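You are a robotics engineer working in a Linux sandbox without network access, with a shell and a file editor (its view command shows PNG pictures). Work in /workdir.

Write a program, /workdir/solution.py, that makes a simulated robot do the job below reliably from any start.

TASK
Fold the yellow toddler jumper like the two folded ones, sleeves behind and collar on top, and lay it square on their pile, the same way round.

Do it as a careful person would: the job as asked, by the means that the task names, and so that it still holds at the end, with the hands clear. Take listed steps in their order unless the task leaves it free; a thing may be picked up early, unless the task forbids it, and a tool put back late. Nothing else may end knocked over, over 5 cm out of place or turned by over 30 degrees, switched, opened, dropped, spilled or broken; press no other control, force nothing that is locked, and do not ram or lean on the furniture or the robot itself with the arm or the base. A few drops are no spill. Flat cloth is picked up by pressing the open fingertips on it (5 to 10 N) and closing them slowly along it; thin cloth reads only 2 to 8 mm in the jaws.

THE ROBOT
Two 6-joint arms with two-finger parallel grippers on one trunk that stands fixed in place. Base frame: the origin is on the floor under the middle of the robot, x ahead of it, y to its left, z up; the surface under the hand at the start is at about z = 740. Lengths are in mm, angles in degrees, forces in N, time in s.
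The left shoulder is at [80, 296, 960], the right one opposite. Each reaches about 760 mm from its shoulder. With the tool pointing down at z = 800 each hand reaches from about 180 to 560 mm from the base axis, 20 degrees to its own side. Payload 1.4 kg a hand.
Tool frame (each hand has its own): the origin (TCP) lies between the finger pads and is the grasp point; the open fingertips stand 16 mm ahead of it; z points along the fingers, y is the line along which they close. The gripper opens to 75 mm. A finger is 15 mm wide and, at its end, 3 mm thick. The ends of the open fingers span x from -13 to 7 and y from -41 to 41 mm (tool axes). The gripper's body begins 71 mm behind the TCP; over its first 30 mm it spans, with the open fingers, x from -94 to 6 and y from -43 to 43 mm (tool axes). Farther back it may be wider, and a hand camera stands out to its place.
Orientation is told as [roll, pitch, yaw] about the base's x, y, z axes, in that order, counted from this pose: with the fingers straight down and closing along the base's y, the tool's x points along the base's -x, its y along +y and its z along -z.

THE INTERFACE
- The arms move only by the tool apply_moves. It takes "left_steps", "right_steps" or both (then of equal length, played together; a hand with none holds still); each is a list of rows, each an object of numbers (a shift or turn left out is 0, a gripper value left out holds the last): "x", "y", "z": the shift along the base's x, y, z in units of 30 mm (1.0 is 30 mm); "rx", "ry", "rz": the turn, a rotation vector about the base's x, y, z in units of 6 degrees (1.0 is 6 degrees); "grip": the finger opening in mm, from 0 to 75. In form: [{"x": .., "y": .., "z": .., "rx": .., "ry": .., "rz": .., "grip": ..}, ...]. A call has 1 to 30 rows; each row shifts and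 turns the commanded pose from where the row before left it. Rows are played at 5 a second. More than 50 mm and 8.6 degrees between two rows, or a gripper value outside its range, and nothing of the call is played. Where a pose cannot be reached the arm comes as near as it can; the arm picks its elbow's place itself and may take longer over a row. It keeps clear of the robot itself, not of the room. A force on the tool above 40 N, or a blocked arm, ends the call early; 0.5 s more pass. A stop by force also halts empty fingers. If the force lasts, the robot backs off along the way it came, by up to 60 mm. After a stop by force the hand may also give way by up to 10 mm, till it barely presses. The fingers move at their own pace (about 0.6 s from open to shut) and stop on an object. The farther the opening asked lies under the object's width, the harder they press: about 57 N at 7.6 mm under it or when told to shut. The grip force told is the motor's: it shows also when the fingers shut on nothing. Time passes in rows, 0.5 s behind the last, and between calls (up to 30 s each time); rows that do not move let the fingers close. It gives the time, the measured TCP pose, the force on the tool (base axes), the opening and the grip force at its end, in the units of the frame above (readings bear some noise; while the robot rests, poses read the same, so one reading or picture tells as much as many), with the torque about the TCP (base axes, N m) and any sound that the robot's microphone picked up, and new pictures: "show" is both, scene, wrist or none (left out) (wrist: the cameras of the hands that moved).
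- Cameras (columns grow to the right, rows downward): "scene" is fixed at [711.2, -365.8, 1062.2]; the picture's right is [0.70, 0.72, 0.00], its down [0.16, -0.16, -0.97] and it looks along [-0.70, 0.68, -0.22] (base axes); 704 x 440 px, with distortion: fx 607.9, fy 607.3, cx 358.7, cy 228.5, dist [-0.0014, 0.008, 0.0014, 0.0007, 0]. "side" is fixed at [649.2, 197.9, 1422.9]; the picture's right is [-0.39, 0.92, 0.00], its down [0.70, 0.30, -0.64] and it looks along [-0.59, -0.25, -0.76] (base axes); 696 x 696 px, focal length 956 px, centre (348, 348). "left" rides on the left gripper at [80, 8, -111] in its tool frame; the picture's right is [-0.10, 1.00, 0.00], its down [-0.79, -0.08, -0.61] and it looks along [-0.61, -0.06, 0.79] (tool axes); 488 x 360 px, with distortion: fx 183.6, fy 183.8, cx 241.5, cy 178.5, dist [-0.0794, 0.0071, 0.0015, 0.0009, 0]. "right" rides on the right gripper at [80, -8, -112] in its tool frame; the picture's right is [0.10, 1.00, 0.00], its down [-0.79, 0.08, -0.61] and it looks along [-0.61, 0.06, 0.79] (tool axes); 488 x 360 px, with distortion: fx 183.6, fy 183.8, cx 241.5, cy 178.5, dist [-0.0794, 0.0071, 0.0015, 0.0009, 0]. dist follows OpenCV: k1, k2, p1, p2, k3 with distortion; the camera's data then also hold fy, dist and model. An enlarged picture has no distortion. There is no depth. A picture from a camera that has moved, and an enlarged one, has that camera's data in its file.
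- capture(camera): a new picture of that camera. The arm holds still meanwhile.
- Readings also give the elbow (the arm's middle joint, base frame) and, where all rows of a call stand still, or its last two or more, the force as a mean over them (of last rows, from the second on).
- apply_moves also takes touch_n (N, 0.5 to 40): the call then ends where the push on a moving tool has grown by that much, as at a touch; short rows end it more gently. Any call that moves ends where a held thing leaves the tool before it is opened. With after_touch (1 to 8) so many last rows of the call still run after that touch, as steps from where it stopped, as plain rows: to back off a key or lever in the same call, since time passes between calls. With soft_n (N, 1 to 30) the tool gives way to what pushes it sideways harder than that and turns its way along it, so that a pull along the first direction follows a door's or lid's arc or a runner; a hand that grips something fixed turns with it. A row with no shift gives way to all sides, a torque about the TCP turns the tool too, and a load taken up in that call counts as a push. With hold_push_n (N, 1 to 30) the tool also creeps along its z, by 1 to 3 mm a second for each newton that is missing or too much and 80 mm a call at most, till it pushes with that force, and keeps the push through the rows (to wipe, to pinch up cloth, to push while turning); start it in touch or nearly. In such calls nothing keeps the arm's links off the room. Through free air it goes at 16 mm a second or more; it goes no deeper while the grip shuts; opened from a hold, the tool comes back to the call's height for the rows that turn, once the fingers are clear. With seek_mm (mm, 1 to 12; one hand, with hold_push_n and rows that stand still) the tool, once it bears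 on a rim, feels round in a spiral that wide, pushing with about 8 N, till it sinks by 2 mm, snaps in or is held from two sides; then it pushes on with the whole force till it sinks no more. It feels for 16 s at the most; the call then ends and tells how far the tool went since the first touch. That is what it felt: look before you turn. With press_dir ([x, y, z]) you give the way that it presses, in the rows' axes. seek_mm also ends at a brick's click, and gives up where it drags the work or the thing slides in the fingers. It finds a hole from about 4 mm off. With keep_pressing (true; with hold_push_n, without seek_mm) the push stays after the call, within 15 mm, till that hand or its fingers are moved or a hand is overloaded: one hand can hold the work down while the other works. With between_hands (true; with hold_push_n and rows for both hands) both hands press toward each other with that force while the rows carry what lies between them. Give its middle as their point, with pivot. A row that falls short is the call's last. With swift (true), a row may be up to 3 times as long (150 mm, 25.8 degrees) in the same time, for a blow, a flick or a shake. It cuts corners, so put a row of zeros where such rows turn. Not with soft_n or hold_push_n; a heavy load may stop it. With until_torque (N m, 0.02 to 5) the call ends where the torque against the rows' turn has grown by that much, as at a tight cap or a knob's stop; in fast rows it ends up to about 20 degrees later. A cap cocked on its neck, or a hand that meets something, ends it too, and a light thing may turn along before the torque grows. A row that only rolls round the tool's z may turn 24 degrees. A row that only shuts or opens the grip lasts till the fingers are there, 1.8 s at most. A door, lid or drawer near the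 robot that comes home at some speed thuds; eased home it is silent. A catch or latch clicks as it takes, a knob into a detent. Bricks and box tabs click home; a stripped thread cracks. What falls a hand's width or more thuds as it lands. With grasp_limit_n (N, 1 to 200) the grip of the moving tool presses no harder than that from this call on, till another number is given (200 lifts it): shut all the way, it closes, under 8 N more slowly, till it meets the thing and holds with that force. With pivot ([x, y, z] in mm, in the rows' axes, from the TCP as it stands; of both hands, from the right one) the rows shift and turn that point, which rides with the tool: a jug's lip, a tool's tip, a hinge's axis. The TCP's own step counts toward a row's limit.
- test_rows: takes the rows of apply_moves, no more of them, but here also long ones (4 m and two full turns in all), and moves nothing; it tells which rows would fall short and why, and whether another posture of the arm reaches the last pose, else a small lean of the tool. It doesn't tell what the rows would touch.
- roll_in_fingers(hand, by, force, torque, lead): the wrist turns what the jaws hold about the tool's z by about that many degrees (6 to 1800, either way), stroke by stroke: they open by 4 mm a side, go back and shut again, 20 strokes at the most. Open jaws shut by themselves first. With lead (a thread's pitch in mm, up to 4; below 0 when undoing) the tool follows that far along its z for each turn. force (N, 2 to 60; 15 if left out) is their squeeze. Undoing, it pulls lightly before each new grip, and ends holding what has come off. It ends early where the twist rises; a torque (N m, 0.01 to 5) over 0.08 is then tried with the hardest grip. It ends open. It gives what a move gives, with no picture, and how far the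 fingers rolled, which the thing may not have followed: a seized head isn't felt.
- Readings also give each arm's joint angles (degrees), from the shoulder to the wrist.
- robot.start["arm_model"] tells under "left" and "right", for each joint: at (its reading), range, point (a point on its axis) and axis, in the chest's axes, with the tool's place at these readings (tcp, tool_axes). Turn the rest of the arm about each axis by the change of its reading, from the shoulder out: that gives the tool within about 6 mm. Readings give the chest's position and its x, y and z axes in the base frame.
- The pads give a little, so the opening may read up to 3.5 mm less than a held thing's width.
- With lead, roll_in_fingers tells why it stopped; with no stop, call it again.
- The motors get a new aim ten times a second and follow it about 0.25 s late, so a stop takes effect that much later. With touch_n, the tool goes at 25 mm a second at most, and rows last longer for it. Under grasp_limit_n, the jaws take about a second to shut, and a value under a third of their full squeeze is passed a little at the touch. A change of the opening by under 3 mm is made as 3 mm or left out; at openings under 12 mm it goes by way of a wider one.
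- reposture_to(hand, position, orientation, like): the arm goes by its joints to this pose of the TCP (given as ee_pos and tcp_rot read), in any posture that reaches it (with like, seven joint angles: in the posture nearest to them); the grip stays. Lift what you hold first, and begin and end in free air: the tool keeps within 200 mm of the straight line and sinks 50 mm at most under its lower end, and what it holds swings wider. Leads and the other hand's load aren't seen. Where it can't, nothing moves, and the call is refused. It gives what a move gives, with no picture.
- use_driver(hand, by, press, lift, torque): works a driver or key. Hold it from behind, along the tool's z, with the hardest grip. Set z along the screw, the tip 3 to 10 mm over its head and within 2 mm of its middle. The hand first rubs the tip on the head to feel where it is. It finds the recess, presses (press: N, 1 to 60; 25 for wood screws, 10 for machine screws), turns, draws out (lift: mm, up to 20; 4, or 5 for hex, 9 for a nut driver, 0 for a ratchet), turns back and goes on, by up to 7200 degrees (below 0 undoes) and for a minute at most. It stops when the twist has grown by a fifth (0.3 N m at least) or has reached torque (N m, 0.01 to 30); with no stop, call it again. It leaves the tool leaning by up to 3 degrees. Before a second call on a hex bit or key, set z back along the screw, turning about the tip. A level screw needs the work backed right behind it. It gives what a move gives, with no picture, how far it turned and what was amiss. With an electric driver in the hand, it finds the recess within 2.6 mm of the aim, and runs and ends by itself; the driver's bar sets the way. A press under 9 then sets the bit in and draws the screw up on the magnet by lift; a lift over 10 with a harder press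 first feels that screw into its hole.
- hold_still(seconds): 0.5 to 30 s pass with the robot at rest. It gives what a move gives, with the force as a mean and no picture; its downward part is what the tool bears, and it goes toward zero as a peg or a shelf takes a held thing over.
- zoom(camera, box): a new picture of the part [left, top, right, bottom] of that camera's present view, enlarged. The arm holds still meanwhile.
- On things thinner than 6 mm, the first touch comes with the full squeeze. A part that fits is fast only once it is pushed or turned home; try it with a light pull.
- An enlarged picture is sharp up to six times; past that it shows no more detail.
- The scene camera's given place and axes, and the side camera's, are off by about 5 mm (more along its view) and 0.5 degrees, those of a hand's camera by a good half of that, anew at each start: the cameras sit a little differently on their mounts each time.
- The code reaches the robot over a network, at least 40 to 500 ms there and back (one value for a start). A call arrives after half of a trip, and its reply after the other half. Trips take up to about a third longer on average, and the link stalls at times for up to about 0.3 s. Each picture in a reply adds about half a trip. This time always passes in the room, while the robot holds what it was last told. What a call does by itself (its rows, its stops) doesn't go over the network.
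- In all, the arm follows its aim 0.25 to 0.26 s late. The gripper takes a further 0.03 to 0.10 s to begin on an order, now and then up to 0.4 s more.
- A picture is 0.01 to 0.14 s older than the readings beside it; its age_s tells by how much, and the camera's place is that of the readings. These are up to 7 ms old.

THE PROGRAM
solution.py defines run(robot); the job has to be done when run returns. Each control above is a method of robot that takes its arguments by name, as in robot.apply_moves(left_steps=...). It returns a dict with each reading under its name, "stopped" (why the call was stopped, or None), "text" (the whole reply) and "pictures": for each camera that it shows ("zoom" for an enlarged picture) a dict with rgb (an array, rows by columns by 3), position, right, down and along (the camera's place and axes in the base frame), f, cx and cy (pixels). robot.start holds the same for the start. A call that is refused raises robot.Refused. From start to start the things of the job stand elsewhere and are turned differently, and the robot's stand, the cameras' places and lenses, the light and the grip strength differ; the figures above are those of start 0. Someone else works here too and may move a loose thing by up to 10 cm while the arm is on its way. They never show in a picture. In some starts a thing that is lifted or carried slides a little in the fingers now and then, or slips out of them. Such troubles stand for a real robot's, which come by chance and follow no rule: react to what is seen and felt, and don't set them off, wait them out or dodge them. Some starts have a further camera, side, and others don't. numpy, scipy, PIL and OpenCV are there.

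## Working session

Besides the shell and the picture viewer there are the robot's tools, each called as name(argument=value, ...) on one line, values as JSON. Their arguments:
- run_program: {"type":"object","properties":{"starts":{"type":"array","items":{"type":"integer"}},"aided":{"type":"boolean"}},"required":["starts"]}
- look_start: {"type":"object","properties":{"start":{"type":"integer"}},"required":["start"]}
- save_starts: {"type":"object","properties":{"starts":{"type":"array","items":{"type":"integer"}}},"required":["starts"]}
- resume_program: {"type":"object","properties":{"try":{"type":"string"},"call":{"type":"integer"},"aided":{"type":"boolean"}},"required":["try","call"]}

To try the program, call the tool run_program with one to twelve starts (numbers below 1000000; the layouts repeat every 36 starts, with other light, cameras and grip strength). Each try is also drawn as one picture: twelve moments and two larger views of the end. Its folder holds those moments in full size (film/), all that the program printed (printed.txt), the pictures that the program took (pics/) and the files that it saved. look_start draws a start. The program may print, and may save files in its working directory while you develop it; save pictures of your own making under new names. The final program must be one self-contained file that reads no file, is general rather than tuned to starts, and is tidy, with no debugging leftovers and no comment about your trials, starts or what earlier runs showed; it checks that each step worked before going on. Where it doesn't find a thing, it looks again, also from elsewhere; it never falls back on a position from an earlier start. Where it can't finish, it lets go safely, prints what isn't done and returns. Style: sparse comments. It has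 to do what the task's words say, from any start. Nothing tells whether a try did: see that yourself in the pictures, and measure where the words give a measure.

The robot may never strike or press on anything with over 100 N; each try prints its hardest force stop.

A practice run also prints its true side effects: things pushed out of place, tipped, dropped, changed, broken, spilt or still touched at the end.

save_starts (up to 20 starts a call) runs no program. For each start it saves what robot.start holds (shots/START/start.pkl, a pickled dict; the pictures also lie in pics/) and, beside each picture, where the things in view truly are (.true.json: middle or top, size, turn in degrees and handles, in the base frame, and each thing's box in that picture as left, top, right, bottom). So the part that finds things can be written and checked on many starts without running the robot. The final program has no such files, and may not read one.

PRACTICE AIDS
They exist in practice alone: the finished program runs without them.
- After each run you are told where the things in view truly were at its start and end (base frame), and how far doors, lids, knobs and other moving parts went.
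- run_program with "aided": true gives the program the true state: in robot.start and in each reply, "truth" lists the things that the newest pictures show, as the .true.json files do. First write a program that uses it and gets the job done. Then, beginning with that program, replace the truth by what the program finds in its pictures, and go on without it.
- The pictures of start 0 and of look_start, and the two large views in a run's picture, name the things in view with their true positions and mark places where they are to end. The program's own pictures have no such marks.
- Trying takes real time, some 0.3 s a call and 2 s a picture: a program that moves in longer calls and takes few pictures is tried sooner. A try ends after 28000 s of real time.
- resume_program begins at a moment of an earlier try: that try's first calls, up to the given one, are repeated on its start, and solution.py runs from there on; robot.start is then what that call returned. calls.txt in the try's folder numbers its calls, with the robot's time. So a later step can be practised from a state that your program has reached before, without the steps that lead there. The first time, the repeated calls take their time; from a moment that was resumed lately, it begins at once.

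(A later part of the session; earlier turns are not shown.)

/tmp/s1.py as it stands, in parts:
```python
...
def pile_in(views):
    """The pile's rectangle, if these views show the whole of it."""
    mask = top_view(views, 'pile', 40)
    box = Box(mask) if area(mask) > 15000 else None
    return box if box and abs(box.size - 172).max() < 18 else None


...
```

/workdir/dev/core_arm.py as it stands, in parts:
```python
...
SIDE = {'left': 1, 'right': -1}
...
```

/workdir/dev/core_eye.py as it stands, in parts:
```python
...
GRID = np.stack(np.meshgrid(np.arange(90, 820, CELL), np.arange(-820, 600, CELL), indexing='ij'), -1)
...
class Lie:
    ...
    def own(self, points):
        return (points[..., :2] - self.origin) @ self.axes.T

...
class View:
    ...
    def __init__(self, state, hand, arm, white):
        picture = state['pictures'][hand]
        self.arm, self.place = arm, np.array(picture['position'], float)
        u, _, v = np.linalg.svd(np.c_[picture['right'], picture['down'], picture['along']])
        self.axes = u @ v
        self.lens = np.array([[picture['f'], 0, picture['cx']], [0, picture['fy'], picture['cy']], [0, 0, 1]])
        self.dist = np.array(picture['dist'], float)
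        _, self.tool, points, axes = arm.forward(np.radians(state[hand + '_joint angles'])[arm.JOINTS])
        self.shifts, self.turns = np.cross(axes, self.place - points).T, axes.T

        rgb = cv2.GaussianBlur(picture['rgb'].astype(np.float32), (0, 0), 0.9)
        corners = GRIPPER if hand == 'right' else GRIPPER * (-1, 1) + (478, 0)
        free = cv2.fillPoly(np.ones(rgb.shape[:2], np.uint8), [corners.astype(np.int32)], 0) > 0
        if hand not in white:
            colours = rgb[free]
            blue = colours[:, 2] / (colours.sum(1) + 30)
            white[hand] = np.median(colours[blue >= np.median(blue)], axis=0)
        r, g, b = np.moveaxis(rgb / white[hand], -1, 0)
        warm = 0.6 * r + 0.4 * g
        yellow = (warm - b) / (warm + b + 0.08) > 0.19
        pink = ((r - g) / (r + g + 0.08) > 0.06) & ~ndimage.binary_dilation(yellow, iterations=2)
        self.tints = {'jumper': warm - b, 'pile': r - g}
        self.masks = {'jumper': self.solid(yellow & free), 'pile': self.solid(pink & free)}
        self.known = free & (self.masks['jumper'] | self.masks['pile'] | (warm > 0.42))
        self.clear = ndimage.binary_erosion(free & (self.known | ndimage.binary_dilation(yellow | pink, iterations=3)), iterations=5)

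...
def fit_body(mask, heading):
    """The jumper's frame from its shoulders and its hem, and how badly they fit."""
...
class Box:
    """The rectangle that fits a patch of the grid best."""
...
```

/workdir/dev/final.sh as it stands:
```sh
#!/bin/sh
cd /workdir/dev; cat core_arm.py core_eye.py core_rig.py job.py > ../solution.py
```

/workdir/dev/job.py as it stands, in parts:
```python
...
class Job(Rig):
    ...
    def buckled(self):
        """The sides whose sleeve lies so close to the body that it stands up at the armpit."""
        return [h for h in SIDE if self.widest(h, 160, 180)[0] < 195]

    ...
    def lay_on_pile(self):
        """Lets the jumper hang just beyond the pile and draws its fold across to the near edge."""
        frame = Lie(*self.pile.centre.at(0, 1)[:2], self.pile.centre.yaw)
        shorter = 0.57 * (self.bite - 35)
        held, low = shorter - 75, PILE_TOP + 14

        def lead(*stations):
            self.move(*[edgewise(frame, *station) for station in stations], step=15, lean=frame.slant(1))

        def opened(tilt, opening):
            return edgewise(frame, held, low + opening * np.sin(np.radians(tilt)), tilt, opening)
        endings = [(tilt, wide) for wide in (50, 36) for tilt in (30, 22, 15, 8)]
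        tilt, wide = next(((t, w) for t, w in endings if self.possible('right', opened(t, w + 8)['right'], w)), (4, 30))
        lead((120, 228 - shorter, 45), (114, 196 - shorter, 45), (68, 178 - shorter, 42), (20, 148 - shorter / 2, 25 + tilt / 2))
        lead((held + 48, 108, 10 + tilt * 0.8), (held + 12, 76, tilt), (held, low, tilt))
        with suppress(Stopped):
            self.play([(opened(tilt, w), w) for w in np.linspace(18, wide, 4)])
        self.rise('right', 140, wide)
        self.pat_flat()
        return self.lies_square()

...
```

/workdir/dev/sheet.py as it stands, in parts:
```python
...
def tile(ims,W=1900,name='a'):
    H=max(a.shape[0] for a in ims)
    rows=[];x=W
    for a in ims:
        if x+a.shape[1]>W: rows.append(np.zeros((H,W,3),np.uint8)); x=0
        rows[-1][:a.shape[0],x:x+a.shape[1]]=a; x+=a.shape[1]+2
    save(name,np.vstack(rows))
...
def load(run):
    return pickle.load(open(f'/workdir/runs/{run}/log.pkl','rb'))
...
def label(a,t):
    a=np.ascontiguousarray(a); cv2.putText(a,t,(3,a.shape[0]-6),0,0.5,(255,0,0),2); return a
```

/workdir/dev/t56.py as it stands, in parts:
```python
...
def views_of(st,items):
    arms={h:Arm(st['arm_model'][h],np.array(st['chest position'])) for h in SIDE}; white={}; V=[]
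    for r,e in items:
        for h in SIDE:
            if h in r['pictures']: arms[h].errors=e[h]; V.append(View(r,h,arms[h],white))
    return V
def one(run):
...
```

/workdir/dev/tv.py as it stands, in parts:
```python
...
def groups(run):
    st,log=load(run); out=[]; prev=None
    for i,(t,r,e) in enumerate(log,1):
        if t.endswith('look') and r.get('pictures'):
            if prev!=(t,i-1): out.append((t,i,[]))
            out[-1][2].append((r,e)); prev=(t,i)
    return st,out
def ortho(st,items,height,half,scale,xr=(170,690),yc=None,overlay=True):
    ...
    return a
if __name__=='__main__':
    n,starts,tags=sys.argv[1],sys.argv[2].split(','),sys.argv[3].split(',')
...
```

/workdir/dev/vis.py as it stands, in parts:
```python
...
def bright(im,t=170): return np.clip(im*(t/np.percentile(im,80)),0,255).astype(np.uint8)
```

View /workdir/v/a.png

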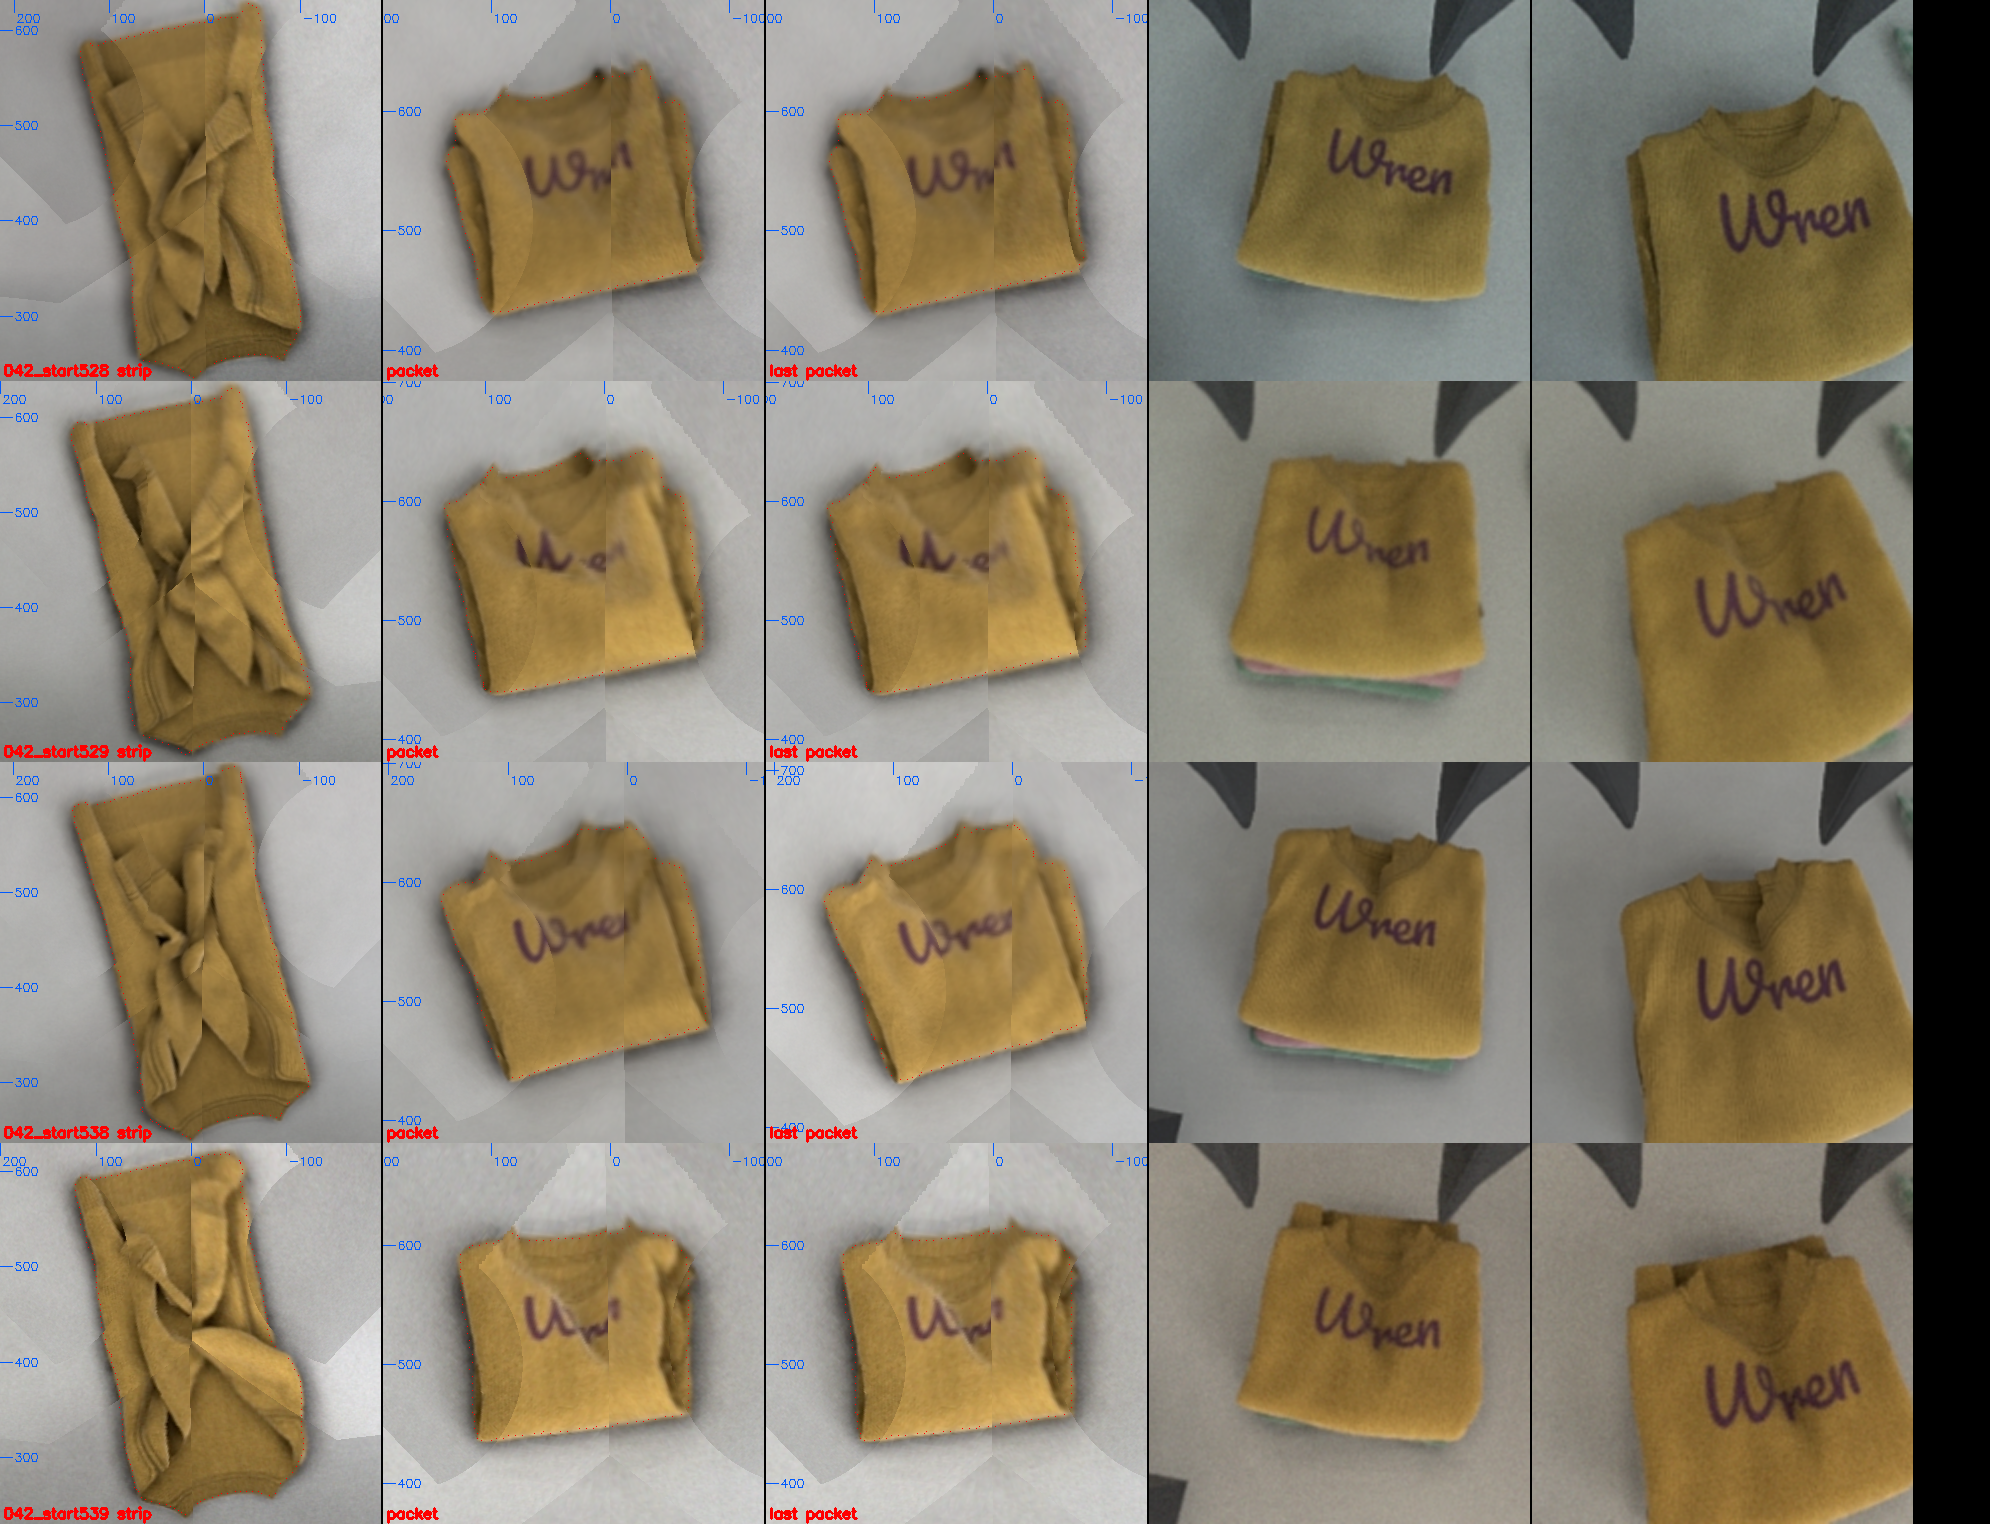

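```bash
cd /workdir/dev; cat > t67.py <<'EOF'
import sys,pickle
exec(open('tv.py').read().split("if __name__")[0])
ims=[]
for run in sys.argv[1].split(','):
    run=run.replace('_','_start'); st,gs=groups(run)
    first=[i for i,g in enumerate(gs) if 'survey' in g[0]][2]
    for t,i,items in gs[first:-2]:
        if 'survey' in t: ims.append(label(ortho(st,items,7,230,1.25,None),f'{run} #{i}'))
        else:
            for r,e in items:
                h=min(r['pictures'],key=lambda h:r[h+'_tip'][2]); a=bright(r['pictures'][h]['rgb'],150)[::-1,::-1]
                ims.append(label(cv2.resize(a[0:360,64:424].copy(),(368,368)),f'{h} {r["k"]} {np.round(r[h+"_tip"])}'))
tile(ims,1990)
EOF
python3 t67.py 042_539
cat > t68.py <<'EOF'
import sys,pickle
exec(open('core_arm.py').read()+open('core_eye.py').read())
D=pickle.load(open('masks.pkl','rb'))
for run,d in sorted(D.items()):
    if not d or run[:3] not in sys.argv[1] or 'pile' not in d: continue
    long=[m for m in d['surveys'] if Box(m).size.max()>260]; pk=[m for m in d['surveys'] if Box(m).size.max()<=260]
    s,b,p=Box(long[-1]),Box(pk[0]),Box(d['pile'])
    so=s.centre.own(GRID[long[-1]]); hem=np.median([so[abs(so[:,1]-v)<4,0].max() for v in range(-60,61,10)])
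    po=s.centre.own(GRID[pk[0]])
    far=[po[abs(po[:,1]-v)<6,0].max()-hem for v in (65,0,-65)]; near=[po[abs(po[:,1]-v)<6,0].min()-hem for v in (65,0,-65)]
    print(run[:3],run[9:],'strip len %.0f'%(hem-so[:,0].min()),'far',np.round(far),'near',np.round(near),'pk %.0f dyaw %.1f'%(b.size[0],b.centre.yaw-s.centre.yaw),'pile %.0f'%p.size[0])
EOF
python3 t68.py 037,040,042
```

```text
037 504 strip len 368 far [25. 21. 29.] near [-160. -159. -156.] pk 180 dyaw 2.8 pile 174
037 505 strip len 367 far [24. 17. 21.] near [-161. -161. -156.] pk 178 dyaw 1.8 pile 174
037 506 strip len 366 far [12. 14. 20.] near [-159. -158. -158.] pk 174 dyaw 0.7 pile 173
037 507 strip len 367 far [14. 20. 18.] near [-160. -160. -159.] pk 177 dyaw 0.9 pile 173
037 508 strip len 364 far [10.  9. 11.] near [-156. -156. -156.] pk 168 dyaw -0.2 pile 171
037 509 strip len 364 far [22. 21. 17.] near [-153. -155. -155.] pk 175 dyaw -0.3 pile 175
037 510 strip len 366 far [12.  8.  9.] near [-166. -165. -161.] pk 173 dyaw 1.3 pile 172
037 511 strip len 366 far [20. 16. 24.] near [-159. -156. -148.] pk 172 dyaw 4.6 pile 172
037 512 strip len 362 far [16. 10. 10.] near [-156. -161. -156.] pk 170 dyaw -1.2 pile 172
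037 513 strip len 368 far [13. 14. 18.] near [-164. -161. -159.] pk 175 dyaw 2.3 pile 175
037 514 strip len 370 far [18. 12. 24.] near [-160. -160. -159.] pk 176 dyaw 1.8 pile 172
037 515 strip len 366 far [26. 19. 29.] near [-154. -153. -153.] pk 175 dyaw 2.3 pile 176
040 516 strip len 363 far [12. 14. 11.] near [-154. -158. -157.] pk 170 dyaw -0.9 pile 170
040 517 strip len 368 far [28. 25. 28.] near [-160. -155. -150.] pk 178 dyaw 5.2 pile 175
040 518 strip len 360 far [16. 23. 29.] near [-158. -154. -152.] pk 178 dyaw 3.2 pile 175
040 519 strip len 368 far [21. 21. 23.] near [-165. -157. -153.] pk 176 dyaw 4.8 pile 173
040 520 strip len 365 far [28. 19. 15.] near [-155. -157. -156.] pk 176 dyaw -0.1 pile 176
040 521 strip len 365 far [22. 25. 35.] near [-153. -151. -151.] pk 178 dyaw 2.0 pile 176
040 522 strip len 371 far [12. 13. 11.] near [-166. -162. -159.] pk 175 dyaw 2.6 pile 172
040 523 strip len 364 far [25. 19. 25.] near [-163. -156. -150.] pk 175 dyaw 4.9 pile 172
040 524 strip len 365 far [15. 16. 23.] near [-157. -156. -155.] pk 173 dyaw 1.5 pile 170
040 525 strip len 363 far [27. 23. 25.] near [-155. -152. -153.] pk 176 dyaw 1.9 pile 173
040 526 strip len 367 far [32. 28. 32.] near [-154. -153. -153.] pk 182 dyaw 0.7 pile 175
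040 527 strip len 365 far [25. 19. 20.] near [-157. -158. -158.] pk 176 dyaw 0.3 pile 171
042 528 strip len 365 far [13. 14. 23.] near [-158. -155. -152.] pk 172 dyaw 2.9 pile 172
042 529 strip len 360 far [24. 23. 18.] near [-156. -157. -156.] pk 177 dyaw -0.9 pile 172
042 530 strip len 368 far [26. 19. 20.] near [-159. -156. -152.] pk 176 dyaw 3.4 pile 173
042 531 strip len 362 far [16. 15. 20.] near [-159. -156. -156.] pk 174 dyaw 1.8 pile 171
042 532 strip len 369 far [26. 23. 25.] near [-157. -154. -151.] pk 175 dyaw 3.3 pile 174
042 533 strip len 368 far [22. 20. 24.] near [-161. -161. -156.] pk 178 dyaw 3.6 pile 173
042 534 strip len 367 far [22. 21. 21.] near [-155. -153. -156.] pk 176 dyaw 0.3 pile 173
042 535 strip len 363 far [16. 11. 21.] near [-160. -155. -157.] pk 171 dyaw 0.9 pile 171
042 536 strip len 366 far [20. 11. 23.] near [-158. -158. -158.] pk 172 dyaw 0.6 pile 171
042 537 strip len 360 far [22. 20. 35.] near [-157. -153. -148.] pk 176 dyaw 4.8 pile 171
042 538 strip len 365 far [27. 24. 25.] near [-158. -155. -154.] pk 177 dyaw 3.2 pile 172
042 539 strip len 365 far [10.  2. -1.] near [-156. -162. -165.] pk 163 dyaw -6.1 pile 175
```

View /workdir/v/a.png

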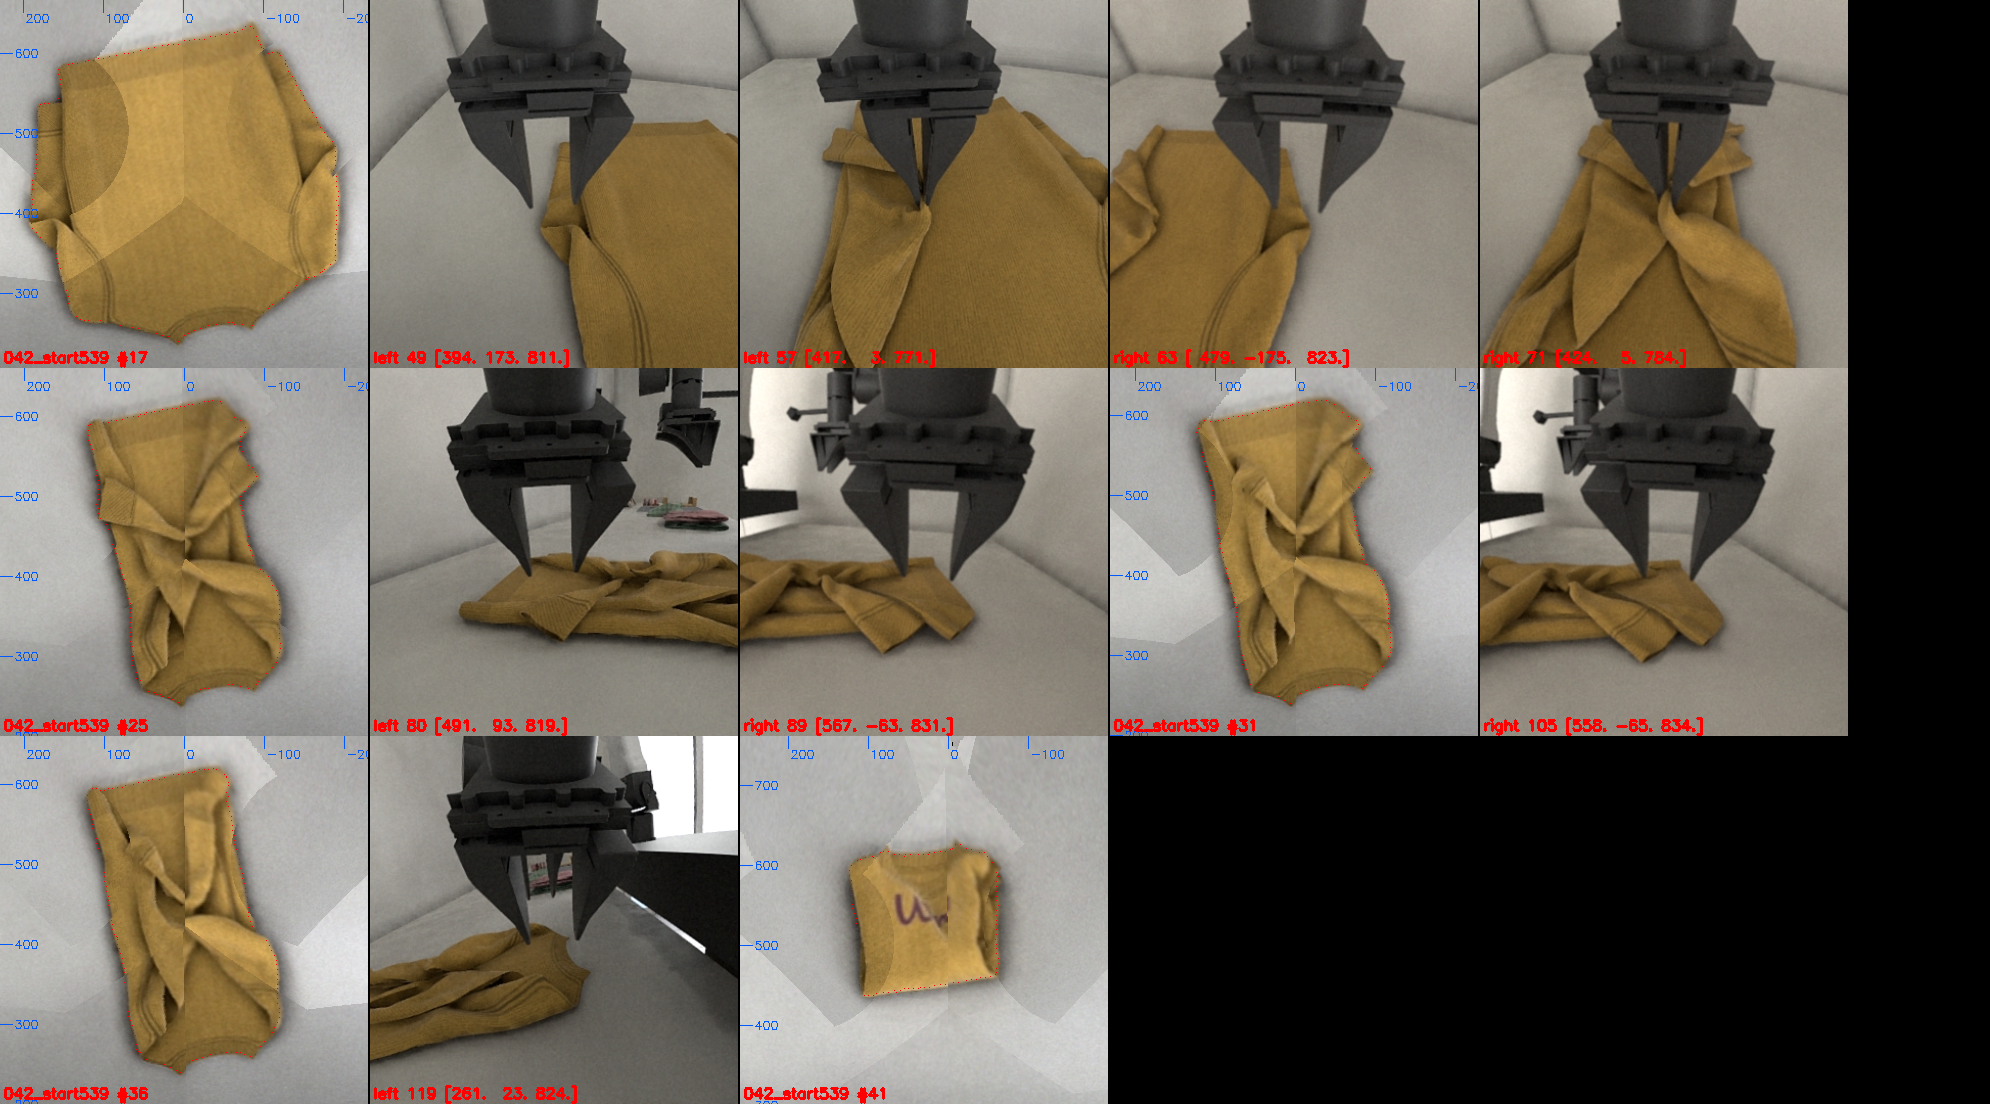

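```bash
cd /workdir/dev; cat > t69.py <<'EOF'
import sys,pickle
exec(open('core_arm.py').read()+open('core_eye.py').read())
D=pickle.load(open('masks.pkl','rb'))
def E(m,lie,g,s,span=7):
    own=lie.own(GRID[m]); return (g*own[abs(own[:,0]-s)<span,1]).max(initial=0)
rows=[]
for run,d in sorted(D.items()):
    if not d or run[:3] not in sys.argv[1]: continue
    long=[m for m in d['surveys'] if Box(m).size.max()>260]
    wide=[m for m in long if Box(m).size.min()>290]; strips=[m for m in long if Box(m).size.min()<=290]
    if not wide or not strips: continue
    l0,_=fit_body(wide[0],12); l1,_=fit_body(wide[-1],12); l2,_=fit_body(strips[0],l1.heading)
    for h,g in SIDE.items():
        w0=max(E(wide[0],l0,g,s) for s in range(160,181,5)); w1=max(E(wide[-1],l1,g,s) for s in range(160,181,5))
        prof=[E(wide[-1],l1,g,s) for s in (70,100,130,160,190,220,260)]
        out=[E(strips[0],l2,g,s) for s in (50,80,110,170)]+[E(strips[0],l2,g,270,50),E(strips[0],l2,g,345,15)]
        rows.append((w1,run[:3],run[9:],h,w0,prof,out))
for w1,n,s,h,w0,prof,out in sorted(rows,key=lambda r:(r[3],r[0])):
    print(n,'%3s'%s,h[0],'%3.0f'%w1,'S' if abs(w1-w0)>5 else ' ',' '.join('%3.0f'%x for x in prof),' -> ',' '.join('%3.0f'%x for x in out),'<<<' if max(out[1:3])>97 else '')
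EOF
python3 t69.py 035,036,037,039,040,042
```

```text
035 160 l 185   172 174 175 185 178 172 159  ->   86  85  81  82  87  79 
035 186 l 192   177 179 182 192 188 182 172  ->   89  84  80  78 121  70 
037 514 l 196   172 175 177 191 194 188 179  ->   93  88  82  81 119  79 
042 539 l 196   170 172 173 193 195 187 173  ->   96  93  88  87 102  95 
037 506 l 197   166 171 176 190 197 187 173  ->   98  91  91  89 100 101 
035 159 l 197   170 176 184 193 199 201 182  ->   95  95  92  90 112 101 
036 168 l 197   176 178 179 195 194 186 174  ->   85  84  83  86  95  95 
039 160 l 198   171 175 175 193 198 184 168  ->   86  88  86  84  92  94 
037 509 l 199   167 173 182 192 199 192 175  ->   99  95  90  90  96  99 
035 161 l 199   163 170 177 192 199 191 180  ->   93  94  92  91 124  95 
039 175 l 199   167 173 179 193 199 190 176  ->  103 100  93  90 115  94 <<<
042 528 l 199   170 179 184 194 200 191 175  ->   98  96  91  89  95  95 
040 518 l 200   174 180 188 195 204 207 190  ->   97  94  91  94 102 103 
037 515 l 200   175 178 181 197 198 188 176  ->   89  89  85  81  96  88 
036 166 l 200   171 179 186 195 204 204 188  ->   89  88  83  83  95  96 
035 158 l 200   183 179 182 200 194 184 170  ->   99  95  90  88  98 100 
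036 174 l 200   166 174 184 193 204 201 185  ->  101  99  96  90 122 100 <<<
042 529 l 201   171 178 187 195 203 205 188  ->   98  94  89  92 118 100 
040 524 l 201   169 177 182 194 201 191 175  ->   97  91  85  81  93  94 
040 526 l 202   174 177 178 198 202 191 177  ->   82  83  81  80  93  95 
037 504 l 202   176 180 182 196 200 190 176  ->   83  81  80  82  95  97 
039 157 l 204   172 178 178 198 203 195 182  ->   90  88  87  85  96  99 
035 180 l 204   177 180 184 201 202 195 183  ->   93  91  89  90  94  95 
039 132 l 204   172 178 187 199 204 194 176  ->   90  86  83  79  86  85 
042 537 l 204   172 180 188 193 205 197 183  ->   90  86  81  85  88  87 
037 512 l 204   172 176 182 204 197 189 175  ->   92  90  85  83  87  86 
042 534 l 205   165 175 183 196 207 203 190  ->   98  95  94  93 124  98 
042 532 l 205   173 181 188 198 206 198 182  ->   97  92  87  88  96  98 
042 535 l 205   172 177 185 198 204 197 185  ->   82  84  83  84 108  92 
039 144 l 206   175 183 188 199 207 199 185  ->   95  92  87  86 101  90 
036 165 l 207   175 181 189 201 207 194 185  ->  103 100  94  93 104 105 <<<
040 520 l 207 S 171 176 184 207 201 189 171  ->   87  85  82  81  85  85 
036 175 l 207   171 180 189 200 209 205 190  ->   85  85  84  85 113  92 
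037 505 l 207   177 182 190 201 206 194 175  ->   93  89  84  81  88  89 
037 513 l 207   170 180 189 200 209 203 187  ->   92  90  85  82 101  91 
037 507 l 207   174 179 181 200 206 199 187  ->   98  94  90  85 100  95 
036 167 l 207   175 182 187 201 207 198 184  ->   95  89  85  83  95  87 
039 505 l 208 S 166 177 189 201 208 201 186  ->  105 102  98  98 119 102 <<<
040 519 l 208   176 183 187 203 207 191 177  ->   94  92  84  82  86  89 
036 178 l 208   171 180 190 201 209 204 191  ->   98  95  90  86 122  94 
039 178 l 208   172 181 191 201 210 204 191  ->   95  91  86  82  96  91 
036 179 l 208   174 182 185 202 208 200 185  ->   97  92  88  84  97 100 
035 155 l 209   168 178 188 202 211 203 193  ->  101  94  87  86 114  92 
037 508 l 209   176 186 192 203 210 201 187  ->   96  94  87  86  93  95 
040 522 l 209   172 182 193 203 212 209 194  ->   97  93  89  87 132 100 
036 169 l 210   179 183 187 203 209 201 190  ->   88  90  85  86  96  98 
040 525 l 210   173 182 191 203 210 202 188  ->   92  92  85  83  87  90 
039 511 l 210   169 180 189 202 213 214 200  ->   97  97  92  92 124 103 
040 527 l 210 S 167 173 181 207 210 197 177  ->   86  84  83  85  94  96 
039 136 l 210   179 184 192 209 207 198 184  ->   87  85  82  82  90  92 
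035 156 l 211   180 183 192 211 205 199 189  ->   82  82  83  92 110 105 
042 538 l 211 S 171 182 187 208 210 193 176  ->   93  87  83  83  90  92 
040 516 l 211   178 182 190 210 208 197 182  ->   89  90  86  87  98 100 
042 530 l 211   179 187 194 204 214 216 199  ->   93  91  87  88 123 107 
036 173 l 211   177 184 192 205 211 201 187  ->   94  93  89  84  91  92 
035 157 l 211   182 187 193 204 211 203 186  ->   90  90  87  84  95  98 
042 531 l 211   176 185 193 206 211 201 187  ->   93  91  84  87  98  93 
039 156 l 212   177 186 192 207 210 200 184  ->  101  98  94  89  97  93 <<<
035 164 l 212   177 185 195 206 212 204 189  ->   97  90  88  87  94  95 
036 177 l 212   176 182 193 204 214 214 199  ->   96  93  88  88 137  98 
037 510 l 213   176 183 193 206 213 201 192  ->   96  93  87  83  94  96 
040 517 l 213   177 186 194 208 212 205 190  ->   86  87  82  81  92  93 
042 536 l 213 S 173 180 191 213 209 198 179  ->   94  93  90  93 101 100 
036 170 l 213   174 183 195 206 213 205 195  ->  104  99  91  93 108 103 <<<
040 523 l 214   182 190 200 210 214 203 184  ->   95  85  84  84  92  95 
039 149 l 215   183 189 198 208 216 212 196  ->  101  94  91  91 101 104 
035 163 l 217   179 188 201 209 217 208 192  ->   94  91  84  82  90  90 
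040 521 l 218   182 191 201 210 221 217 202  ->   78  80  80  84  99  93 
035 162 l 219   176 186 197 209 222 218 207  ->   96  92  88  88 124 108 
039 512 l 220   184 193 201 213 222 219 203  ->   84  84  81  80 101  88 
042 533 l 222   186 193 202 214 224 224 210  ->   95  89  85  84  90  94 
037 511 l 225   183 192 204 216 228 233 225  ->   90  92  95 102 128 135 
035 156 r 175   163 166 166 172 180 175 163  ->   84  80  72  56 104  53 
037 511 r 179   171 172 172 179 174 163 150  ->   88  84  77  61  82  87 
037 512 r 182   172 175 178 175 189 188 175  ->   92  94  91  82 137  86 
036 178 r 185   171 174 178 179 189 188 173  ->   92  89  85  85  98  96 
035 157 r 192   167 171 174 184 192 182 171  ->   94  94  89  92  97  98 
035 158 r 192   167 171 180 184 195 188 172  ->   92  94  89  85 101  86 
036 175 r 192   174 178 182 182 196 195 180  ->   93  95  94  81 116  81 
042 535 r 192   173 176 183 187 194 198 181  ->   86  86  82  82 108  89 
042 536 r 193   174 179 186 191 197 198 178  ->   87  87  84  82  90  83 
036 167 r 194   174 179 184 192 195 203 191  ->   89  91  87  86 126  96 
036 169 r 194   172 173 175 189 194 182 172  ->   89  90  86  87  89  89 
036 177 r 194   171 172 176 194 187 178 168  ->   99  96  88  86  86  85 
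036 165 r 194   173 175 177 194 188 178 173  ->   88  85  83  75  96  81 
039 156 r 194   176 180 182 189 195 188 166  ->   91  90  86  84  87  87 
040 524 r 195   176 178 179 195 193 185 177  ->   79  79  81  79 105  77 
036 179 r 196   168 176 183 193 196 187 171  ->  100 100  93  92  92  90 <<<
036 173 r 196   167 175 181 193 196 187 173  ->   96  95  90  84  86  84 
042 533 r 196   167 174 182 194 198 192 176  ->   94  95  89  88 109  93 
040 517 r 196   168 176 181 191 197 188 174  ->   89  89  86  85  94  81 
035 163 r 197   168 174 179 186 197 188 174  ->   97  96  93  91 118  90 
035 164 r 197   172 178 184 194 198 193 178  ->  100  99  93  90 107  87 <<<
042 539 r 197   173 181 189 191 197 187 173  ->   93 101 100  78 104  89 <<<
039 178 r 197   174 182 188 196 199 197 180  ->   90  91  86  81 108  82 
035 162 r 197   174 177 179 194 197 183 168  ->   90  89  86  81  85  91 
037 515 r 198   174 180 188 194 202 206 193  ->   85  87  84  86 106  86 
037 504 r 198   167 174 182 193 200 193 181  ->   93  94  88  86 106  86 
037 505 r 199   174 179 186 188 203 202 192  ->   95  95  91  90 135  91 
036 168 r 199   165 171 182 190 201 196 184  ->   96  95  89  85 109  88 
040 526 r 199   169 178 182 195 200 191 179  ->   88  87  86  86 108  84 
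037 507 r 199   172 180 184 195 200 193 178  ->   88  89  88  86  96  84 
040 519 r 200   173 179 185 198 201 189 179  ->   86  86  84  84  96  80 
039 511 r 200   177 181 185 196 198 183 166  ->   96  94  86  82  82  77 
040 523 r 200   174 182 189 198 204 211 200  ->   84  86  86  84 117  91 
036 166 r 200   173 180 189 195 202 200 186  ->   90  90  88  87 110  93 
039 175 r 201 S 171 179 188 198 203 206 188  ->   89  88  82  79  95  86 
037 510 r 201   172 180 185 199 202 193 177  ->   96  94  87  86  88  88 
037 514 r 202   174 182 187 197 204 198 183  ->   92  93  89  86  99  83 
036 174 r 202   179 184 187 198 202 192 178  ->   86  86  81  81  83  82 
042 537 r 202   176 182 191 198 206 200 182  ->   87  88  82  81  85  85 
039 157 r 202 S 175 179 183 199 200 193 178  ->   84  86  83  84  98 100 
039 132 r 202   176 182 191 199 203 207 190  ->   89  91  89  87 127  93 
039 136 r 202 S 171 179 189 198 206 213 203  ->   88  90  88  89 120 102 
042 538 r 202   172 178 187 198 206 209 195  ->   87  87  85  83 103  88 
037 506 r 202   178 180 181 199 199 188 174  ->   87  87  83  83  91  94 
037 513 r 203   176 184 190 199 203 190 177  ->   91  92  87  85  83  84 
035 186 r 203   176 182 190 198 204 196 181  ->   98  98  92  91  96  97 <<<
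040 518 r 203   181 185 187 198 202 192 180  ->   78  77  78  80  88  89 
042 530 r 203   180 186 191 202 204 198 182  ->   89  86  82  76 119 105 
035 161 r 204   181 188 195 202 206 207 189  ->   82  83  82  81  83  83 
039 512 r 204   183 187 194 202 206 212 196  ->   95  96  92  94 125 102 
036 170 r 204   175 182 190 200 205 197 181  ->   89  91  87  81  84  83 
042 532 r 205   179 186 190 198 205 198 186  ->   85  86  81  78  92  76 
040 522 r 205   177 185 189 200 205 195 180  ->   83  86  82  79  94  74 
042 528 r 205   178 185 189 195 205 197 187  ->   78  78  78  79  96  99 
035 155 r 205   180 186 195 203 209 202 185  ->   92  91  88  86  89  90 
035 180 r 206   173 180 190 201 208 204 190  ->   94  94  89  88 115  93 
040 520 r 207 S 171 181 189 203 207 205 186  ->   92  92  87  85  95  89 
037 508 r 208   173 181 189 201 208 203 187  ->   85  86  82  80  89  87 
035 160 r 208   182 188 196 204 210 208 192  ->   94  97  92  90 114  98 
040 516 r 209 S 178 182 184 202 206 194 175  ->   90  88  82  76  92  95 
042 531 r 209 S 168 175 182 205 203 189 174  ->   87  88  84  81  84  85 
040 521 r 210 S 172 178 183 205 206 192 173  ->   82  82  80  81  87  89 
042 529 r 210 S 174 181 190 209 207 196 181  ->   90  87  79  80  83  83 
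035 159 r 210   177 185 196 206 212 206 190  ->   89  87  84  83  82  80 
039 160 r 210   180 188 198 208 212 205 190  ->   87  89  88  88  91  90 
039 149 r 210 S 169 173 182 205 204 192 174  ->   94  95  86  84  88  90 
039 144 r 213 S 171 178 189 205 213 205 194  ->   86  86  83  82  90  92 
040 527 r 213   187 197 203 210 216 222 207  ->   85  86  83  84 114  95 
040 525 r 213 S 173 178 186 206 212 199 183  ->   87  87  83  84  91  91 
037 509 r 216   186 192 202 211 218 217 201  ->   88  86  84  86  89  89 
039 505 r 217 S 184 193 204 212 219 223 207  ->   86  86  79  76  84  86 
042 534 r 218   190 199 207 213 219 221 201  ->   81  81  77  76  83  84 
```

```bash
cd /workdir/dev; cat > t70.py <<'EOF'
import sys,pickle,glob,json
exec(open('t56.py').read().split("def one(run)")[0])
D=pickle.load(open('masks.pkl','rb'))
A=[]
for run,d in sorted(D.items()):
    if not d or run[:3] not in sys.argv[1] or 'pile' not in d: continue
    st,gs=groups(run)
    last=[i for i,g in enumerate(gs) if 'survey' in g[0]]
    items=[x for g in gs[last[-2]+1:-1] if 'survey' not in g[0] for x in g[2] if list(x[0]['pictures'])==['right'] and x[0]['right_tip'][1]<-330][:2]
    p=pile_in(views_of(st,items))
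    if p is None: print(run,'none',len(items)); continue
    own=p.centre.own(GRID[d['pile']])
    ws=np.arange(-60,61,10); near=[own[abs(own[:,1]-w)<4,0].min() for w in ws]; k,s0=np.polyfit(ws,near,1)
    E=np.array([(own[abs(own[:,0]-s0-s)<6,1].max(),own[abs(own[:,0]-s0-s)<6,1].min()) for s in (25,90,150)])
    r=np.r_[-np.degrees(k),s0,E.mean(1),E[:,0]-E[:,1]]
    A.append(r); print(run,np.round(r,0))
print('near yaw, near s, middles at 25/90/150, widths'); print(np.round(np.mean(A,0),1)); print(np.round(np.std(A,0),1))
EOF
python3 t70.py 040,042
```

```text
040_start516 [  0. -95.   5.   4.   9. 180. 192. 190.]
040_start517 [ -2. -85.  -1.  -4.  -7. 172. 180. 184.]
040_start518 [  1. -88.  -0.  -2.  -3. 182. 190. 196.]
040_start519 [  1. -87.  -1.  -0.  -0. 172. 180. 186.]
040_start520 [ -1. -89.   4.  -0.  -0. 172. 184. 192.]
040_start521 [ -1. -89.  -2.  -5.  -7. 172. 180. 186.]
040_start522 [ -0. -86.  -3.  -7.  -7. 172. 180. 182.]
040_start523 [ -0. -90.   3.  -1.  -4. 172. 184. 192.]
040_start524 [ -1. -89.   4.   1.  -1. 170. 172. 176.]
040_start525 [  0. -92.  -5.  -6.  -7. 176. 186. 194.]
040_start526 [ -1. -88.  -5.  -4.  -7. 174. 186. 194.]
040_start527 [ -1. -87.  -1.   2.   1. 184. 188. 190.]
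042_start528 [ -2. -89.  -2.  -7.  -7. 180. 190. 194.]
042_start529 [  2. -81.  -1.  -5.  -6. 182. 184. 186.]
042_start530 [  3. -88.  -1.   1.  -1. 174. 184. 194.]
042_start531 [ -2. -92.   1.  -7.  -4. 178. 182. 184.]
042_start532 [ -1. -89.   2.  -5.  -5. 172. 176. 184.]
042_start533 [  1. -87.   4.   1.  -3. 176. 190. 196.]
042_start534 [ -1. -87.  -2.  -5.  -3. 178. 192. 202.]
042_start535 [ -1. -87.   1.  -1.  -3. 174. 180. 182.]
042_start536 [  0. -90.  -3.  -3.  -2. 182. 190. 202.]
042_start537 [  0. -88.   0.  -2.  -3. 174. 186. 188.]
042_start538 [ -2. -83.   5.  -1.  -3. 176. 184. 192.]
042_start539 [ -2. -87.   4.   2.  -1. 174. 182. 180.]
near yaw, near s, middles at 25/90/150, widths
[ -0.4 -88.1   0.3  -2.2  -3.1 175.8 184.3 189.5]
[1.3 2.8 2.9 3.2 3.6 4.  5.  6.5]
```

```bash
cd /workdir/dev; sed -i "s/self.widest(h, 160, 180)\[0\] < 195/self.widest(h, 160, 180)[0] < 199/; s/frame = Lie(\*self.pile.centre.at(0, 1)\[:2\], self.pile.centre.yaw)/frame = Lie(*self.pile.centre.at(0, 3)[:2], self.pile.centre.yaw + 1.5)    # the trailing end drifts to the right/" job.py; ./final.sh; diff sol_041.py ../solution.py; cp ../solution.py sol_043.py; for s in 0 531 529 532; do python3 fake.py $s 2>&1 | tail -4; done
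```

```text
693c693
<         return [h for h in SIDE if self.widest(h, 160, 180)[0] < 195]
---
>         return [h for h in SIDE if self.widest(h, 160, 180)[0] < 199]
854c854
<         frame = Lie(*self.pile.centre.at(0, 1)[:2], self.pile.centre.yaw)
---
>         frame = Lie(*self.pile.centre.at(0, 3)[:2], self.pile.centre.yaw + 1.5)    # the trailing end drifts to the right
  hands close 73 ['apply_moves', 'play', 'move', 'turn_in', 'sides_in', 'until', 'fold_sides', 'run', '<module>'] [327. 286. 925.] [ 450. -118.  925.]
The fold measures 194 x 186 mm, and its edges lie within 10 mm of those of the pile.
The jumper lies folded on the pile.
  time 231 calls 94
  hands close 73 ['apply_moves', 'play', 'move', 'turn_in', 'sides_in', 'until', 'fold_sides', 'run', '<module>'] [327. 286. 925.] [ 450. -119.  925.]
The fold measures 194 x 186 mm, and its edges lie within 10 mm of those of the pile.
The jumper lies folded on the pile.
  time 230 calls 94
  hands close 73 ['apply_moves', 'play', 'move', 'turn_in', 'sides_in', 'until', 'fold_sides', 'run', '<module>'] [327. 286. 925.] [ 449. -119.  925.]
The fold measures 192 x 186 mm, and its edges lie within 8 mm of those of the pile.
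The jumper lies folded on the pile.
  time 237 calls 94
  File "/workdir/dev/fake.py", line 34, in render
    paint(np.array(s.pile)+np.array([(-85,-85),(85,-85),(85,85),(-85,85)]),782,(115,86,88))
          ~~~~~~~~~~~~~~~~^~~~~~~~~~~~~~~~~~~~~~~~~~~~~~~~~~~~~~~~~~~~~~~~
TypeError: unsupported operand type(s) for +: 'NoneType' and 'int'
```

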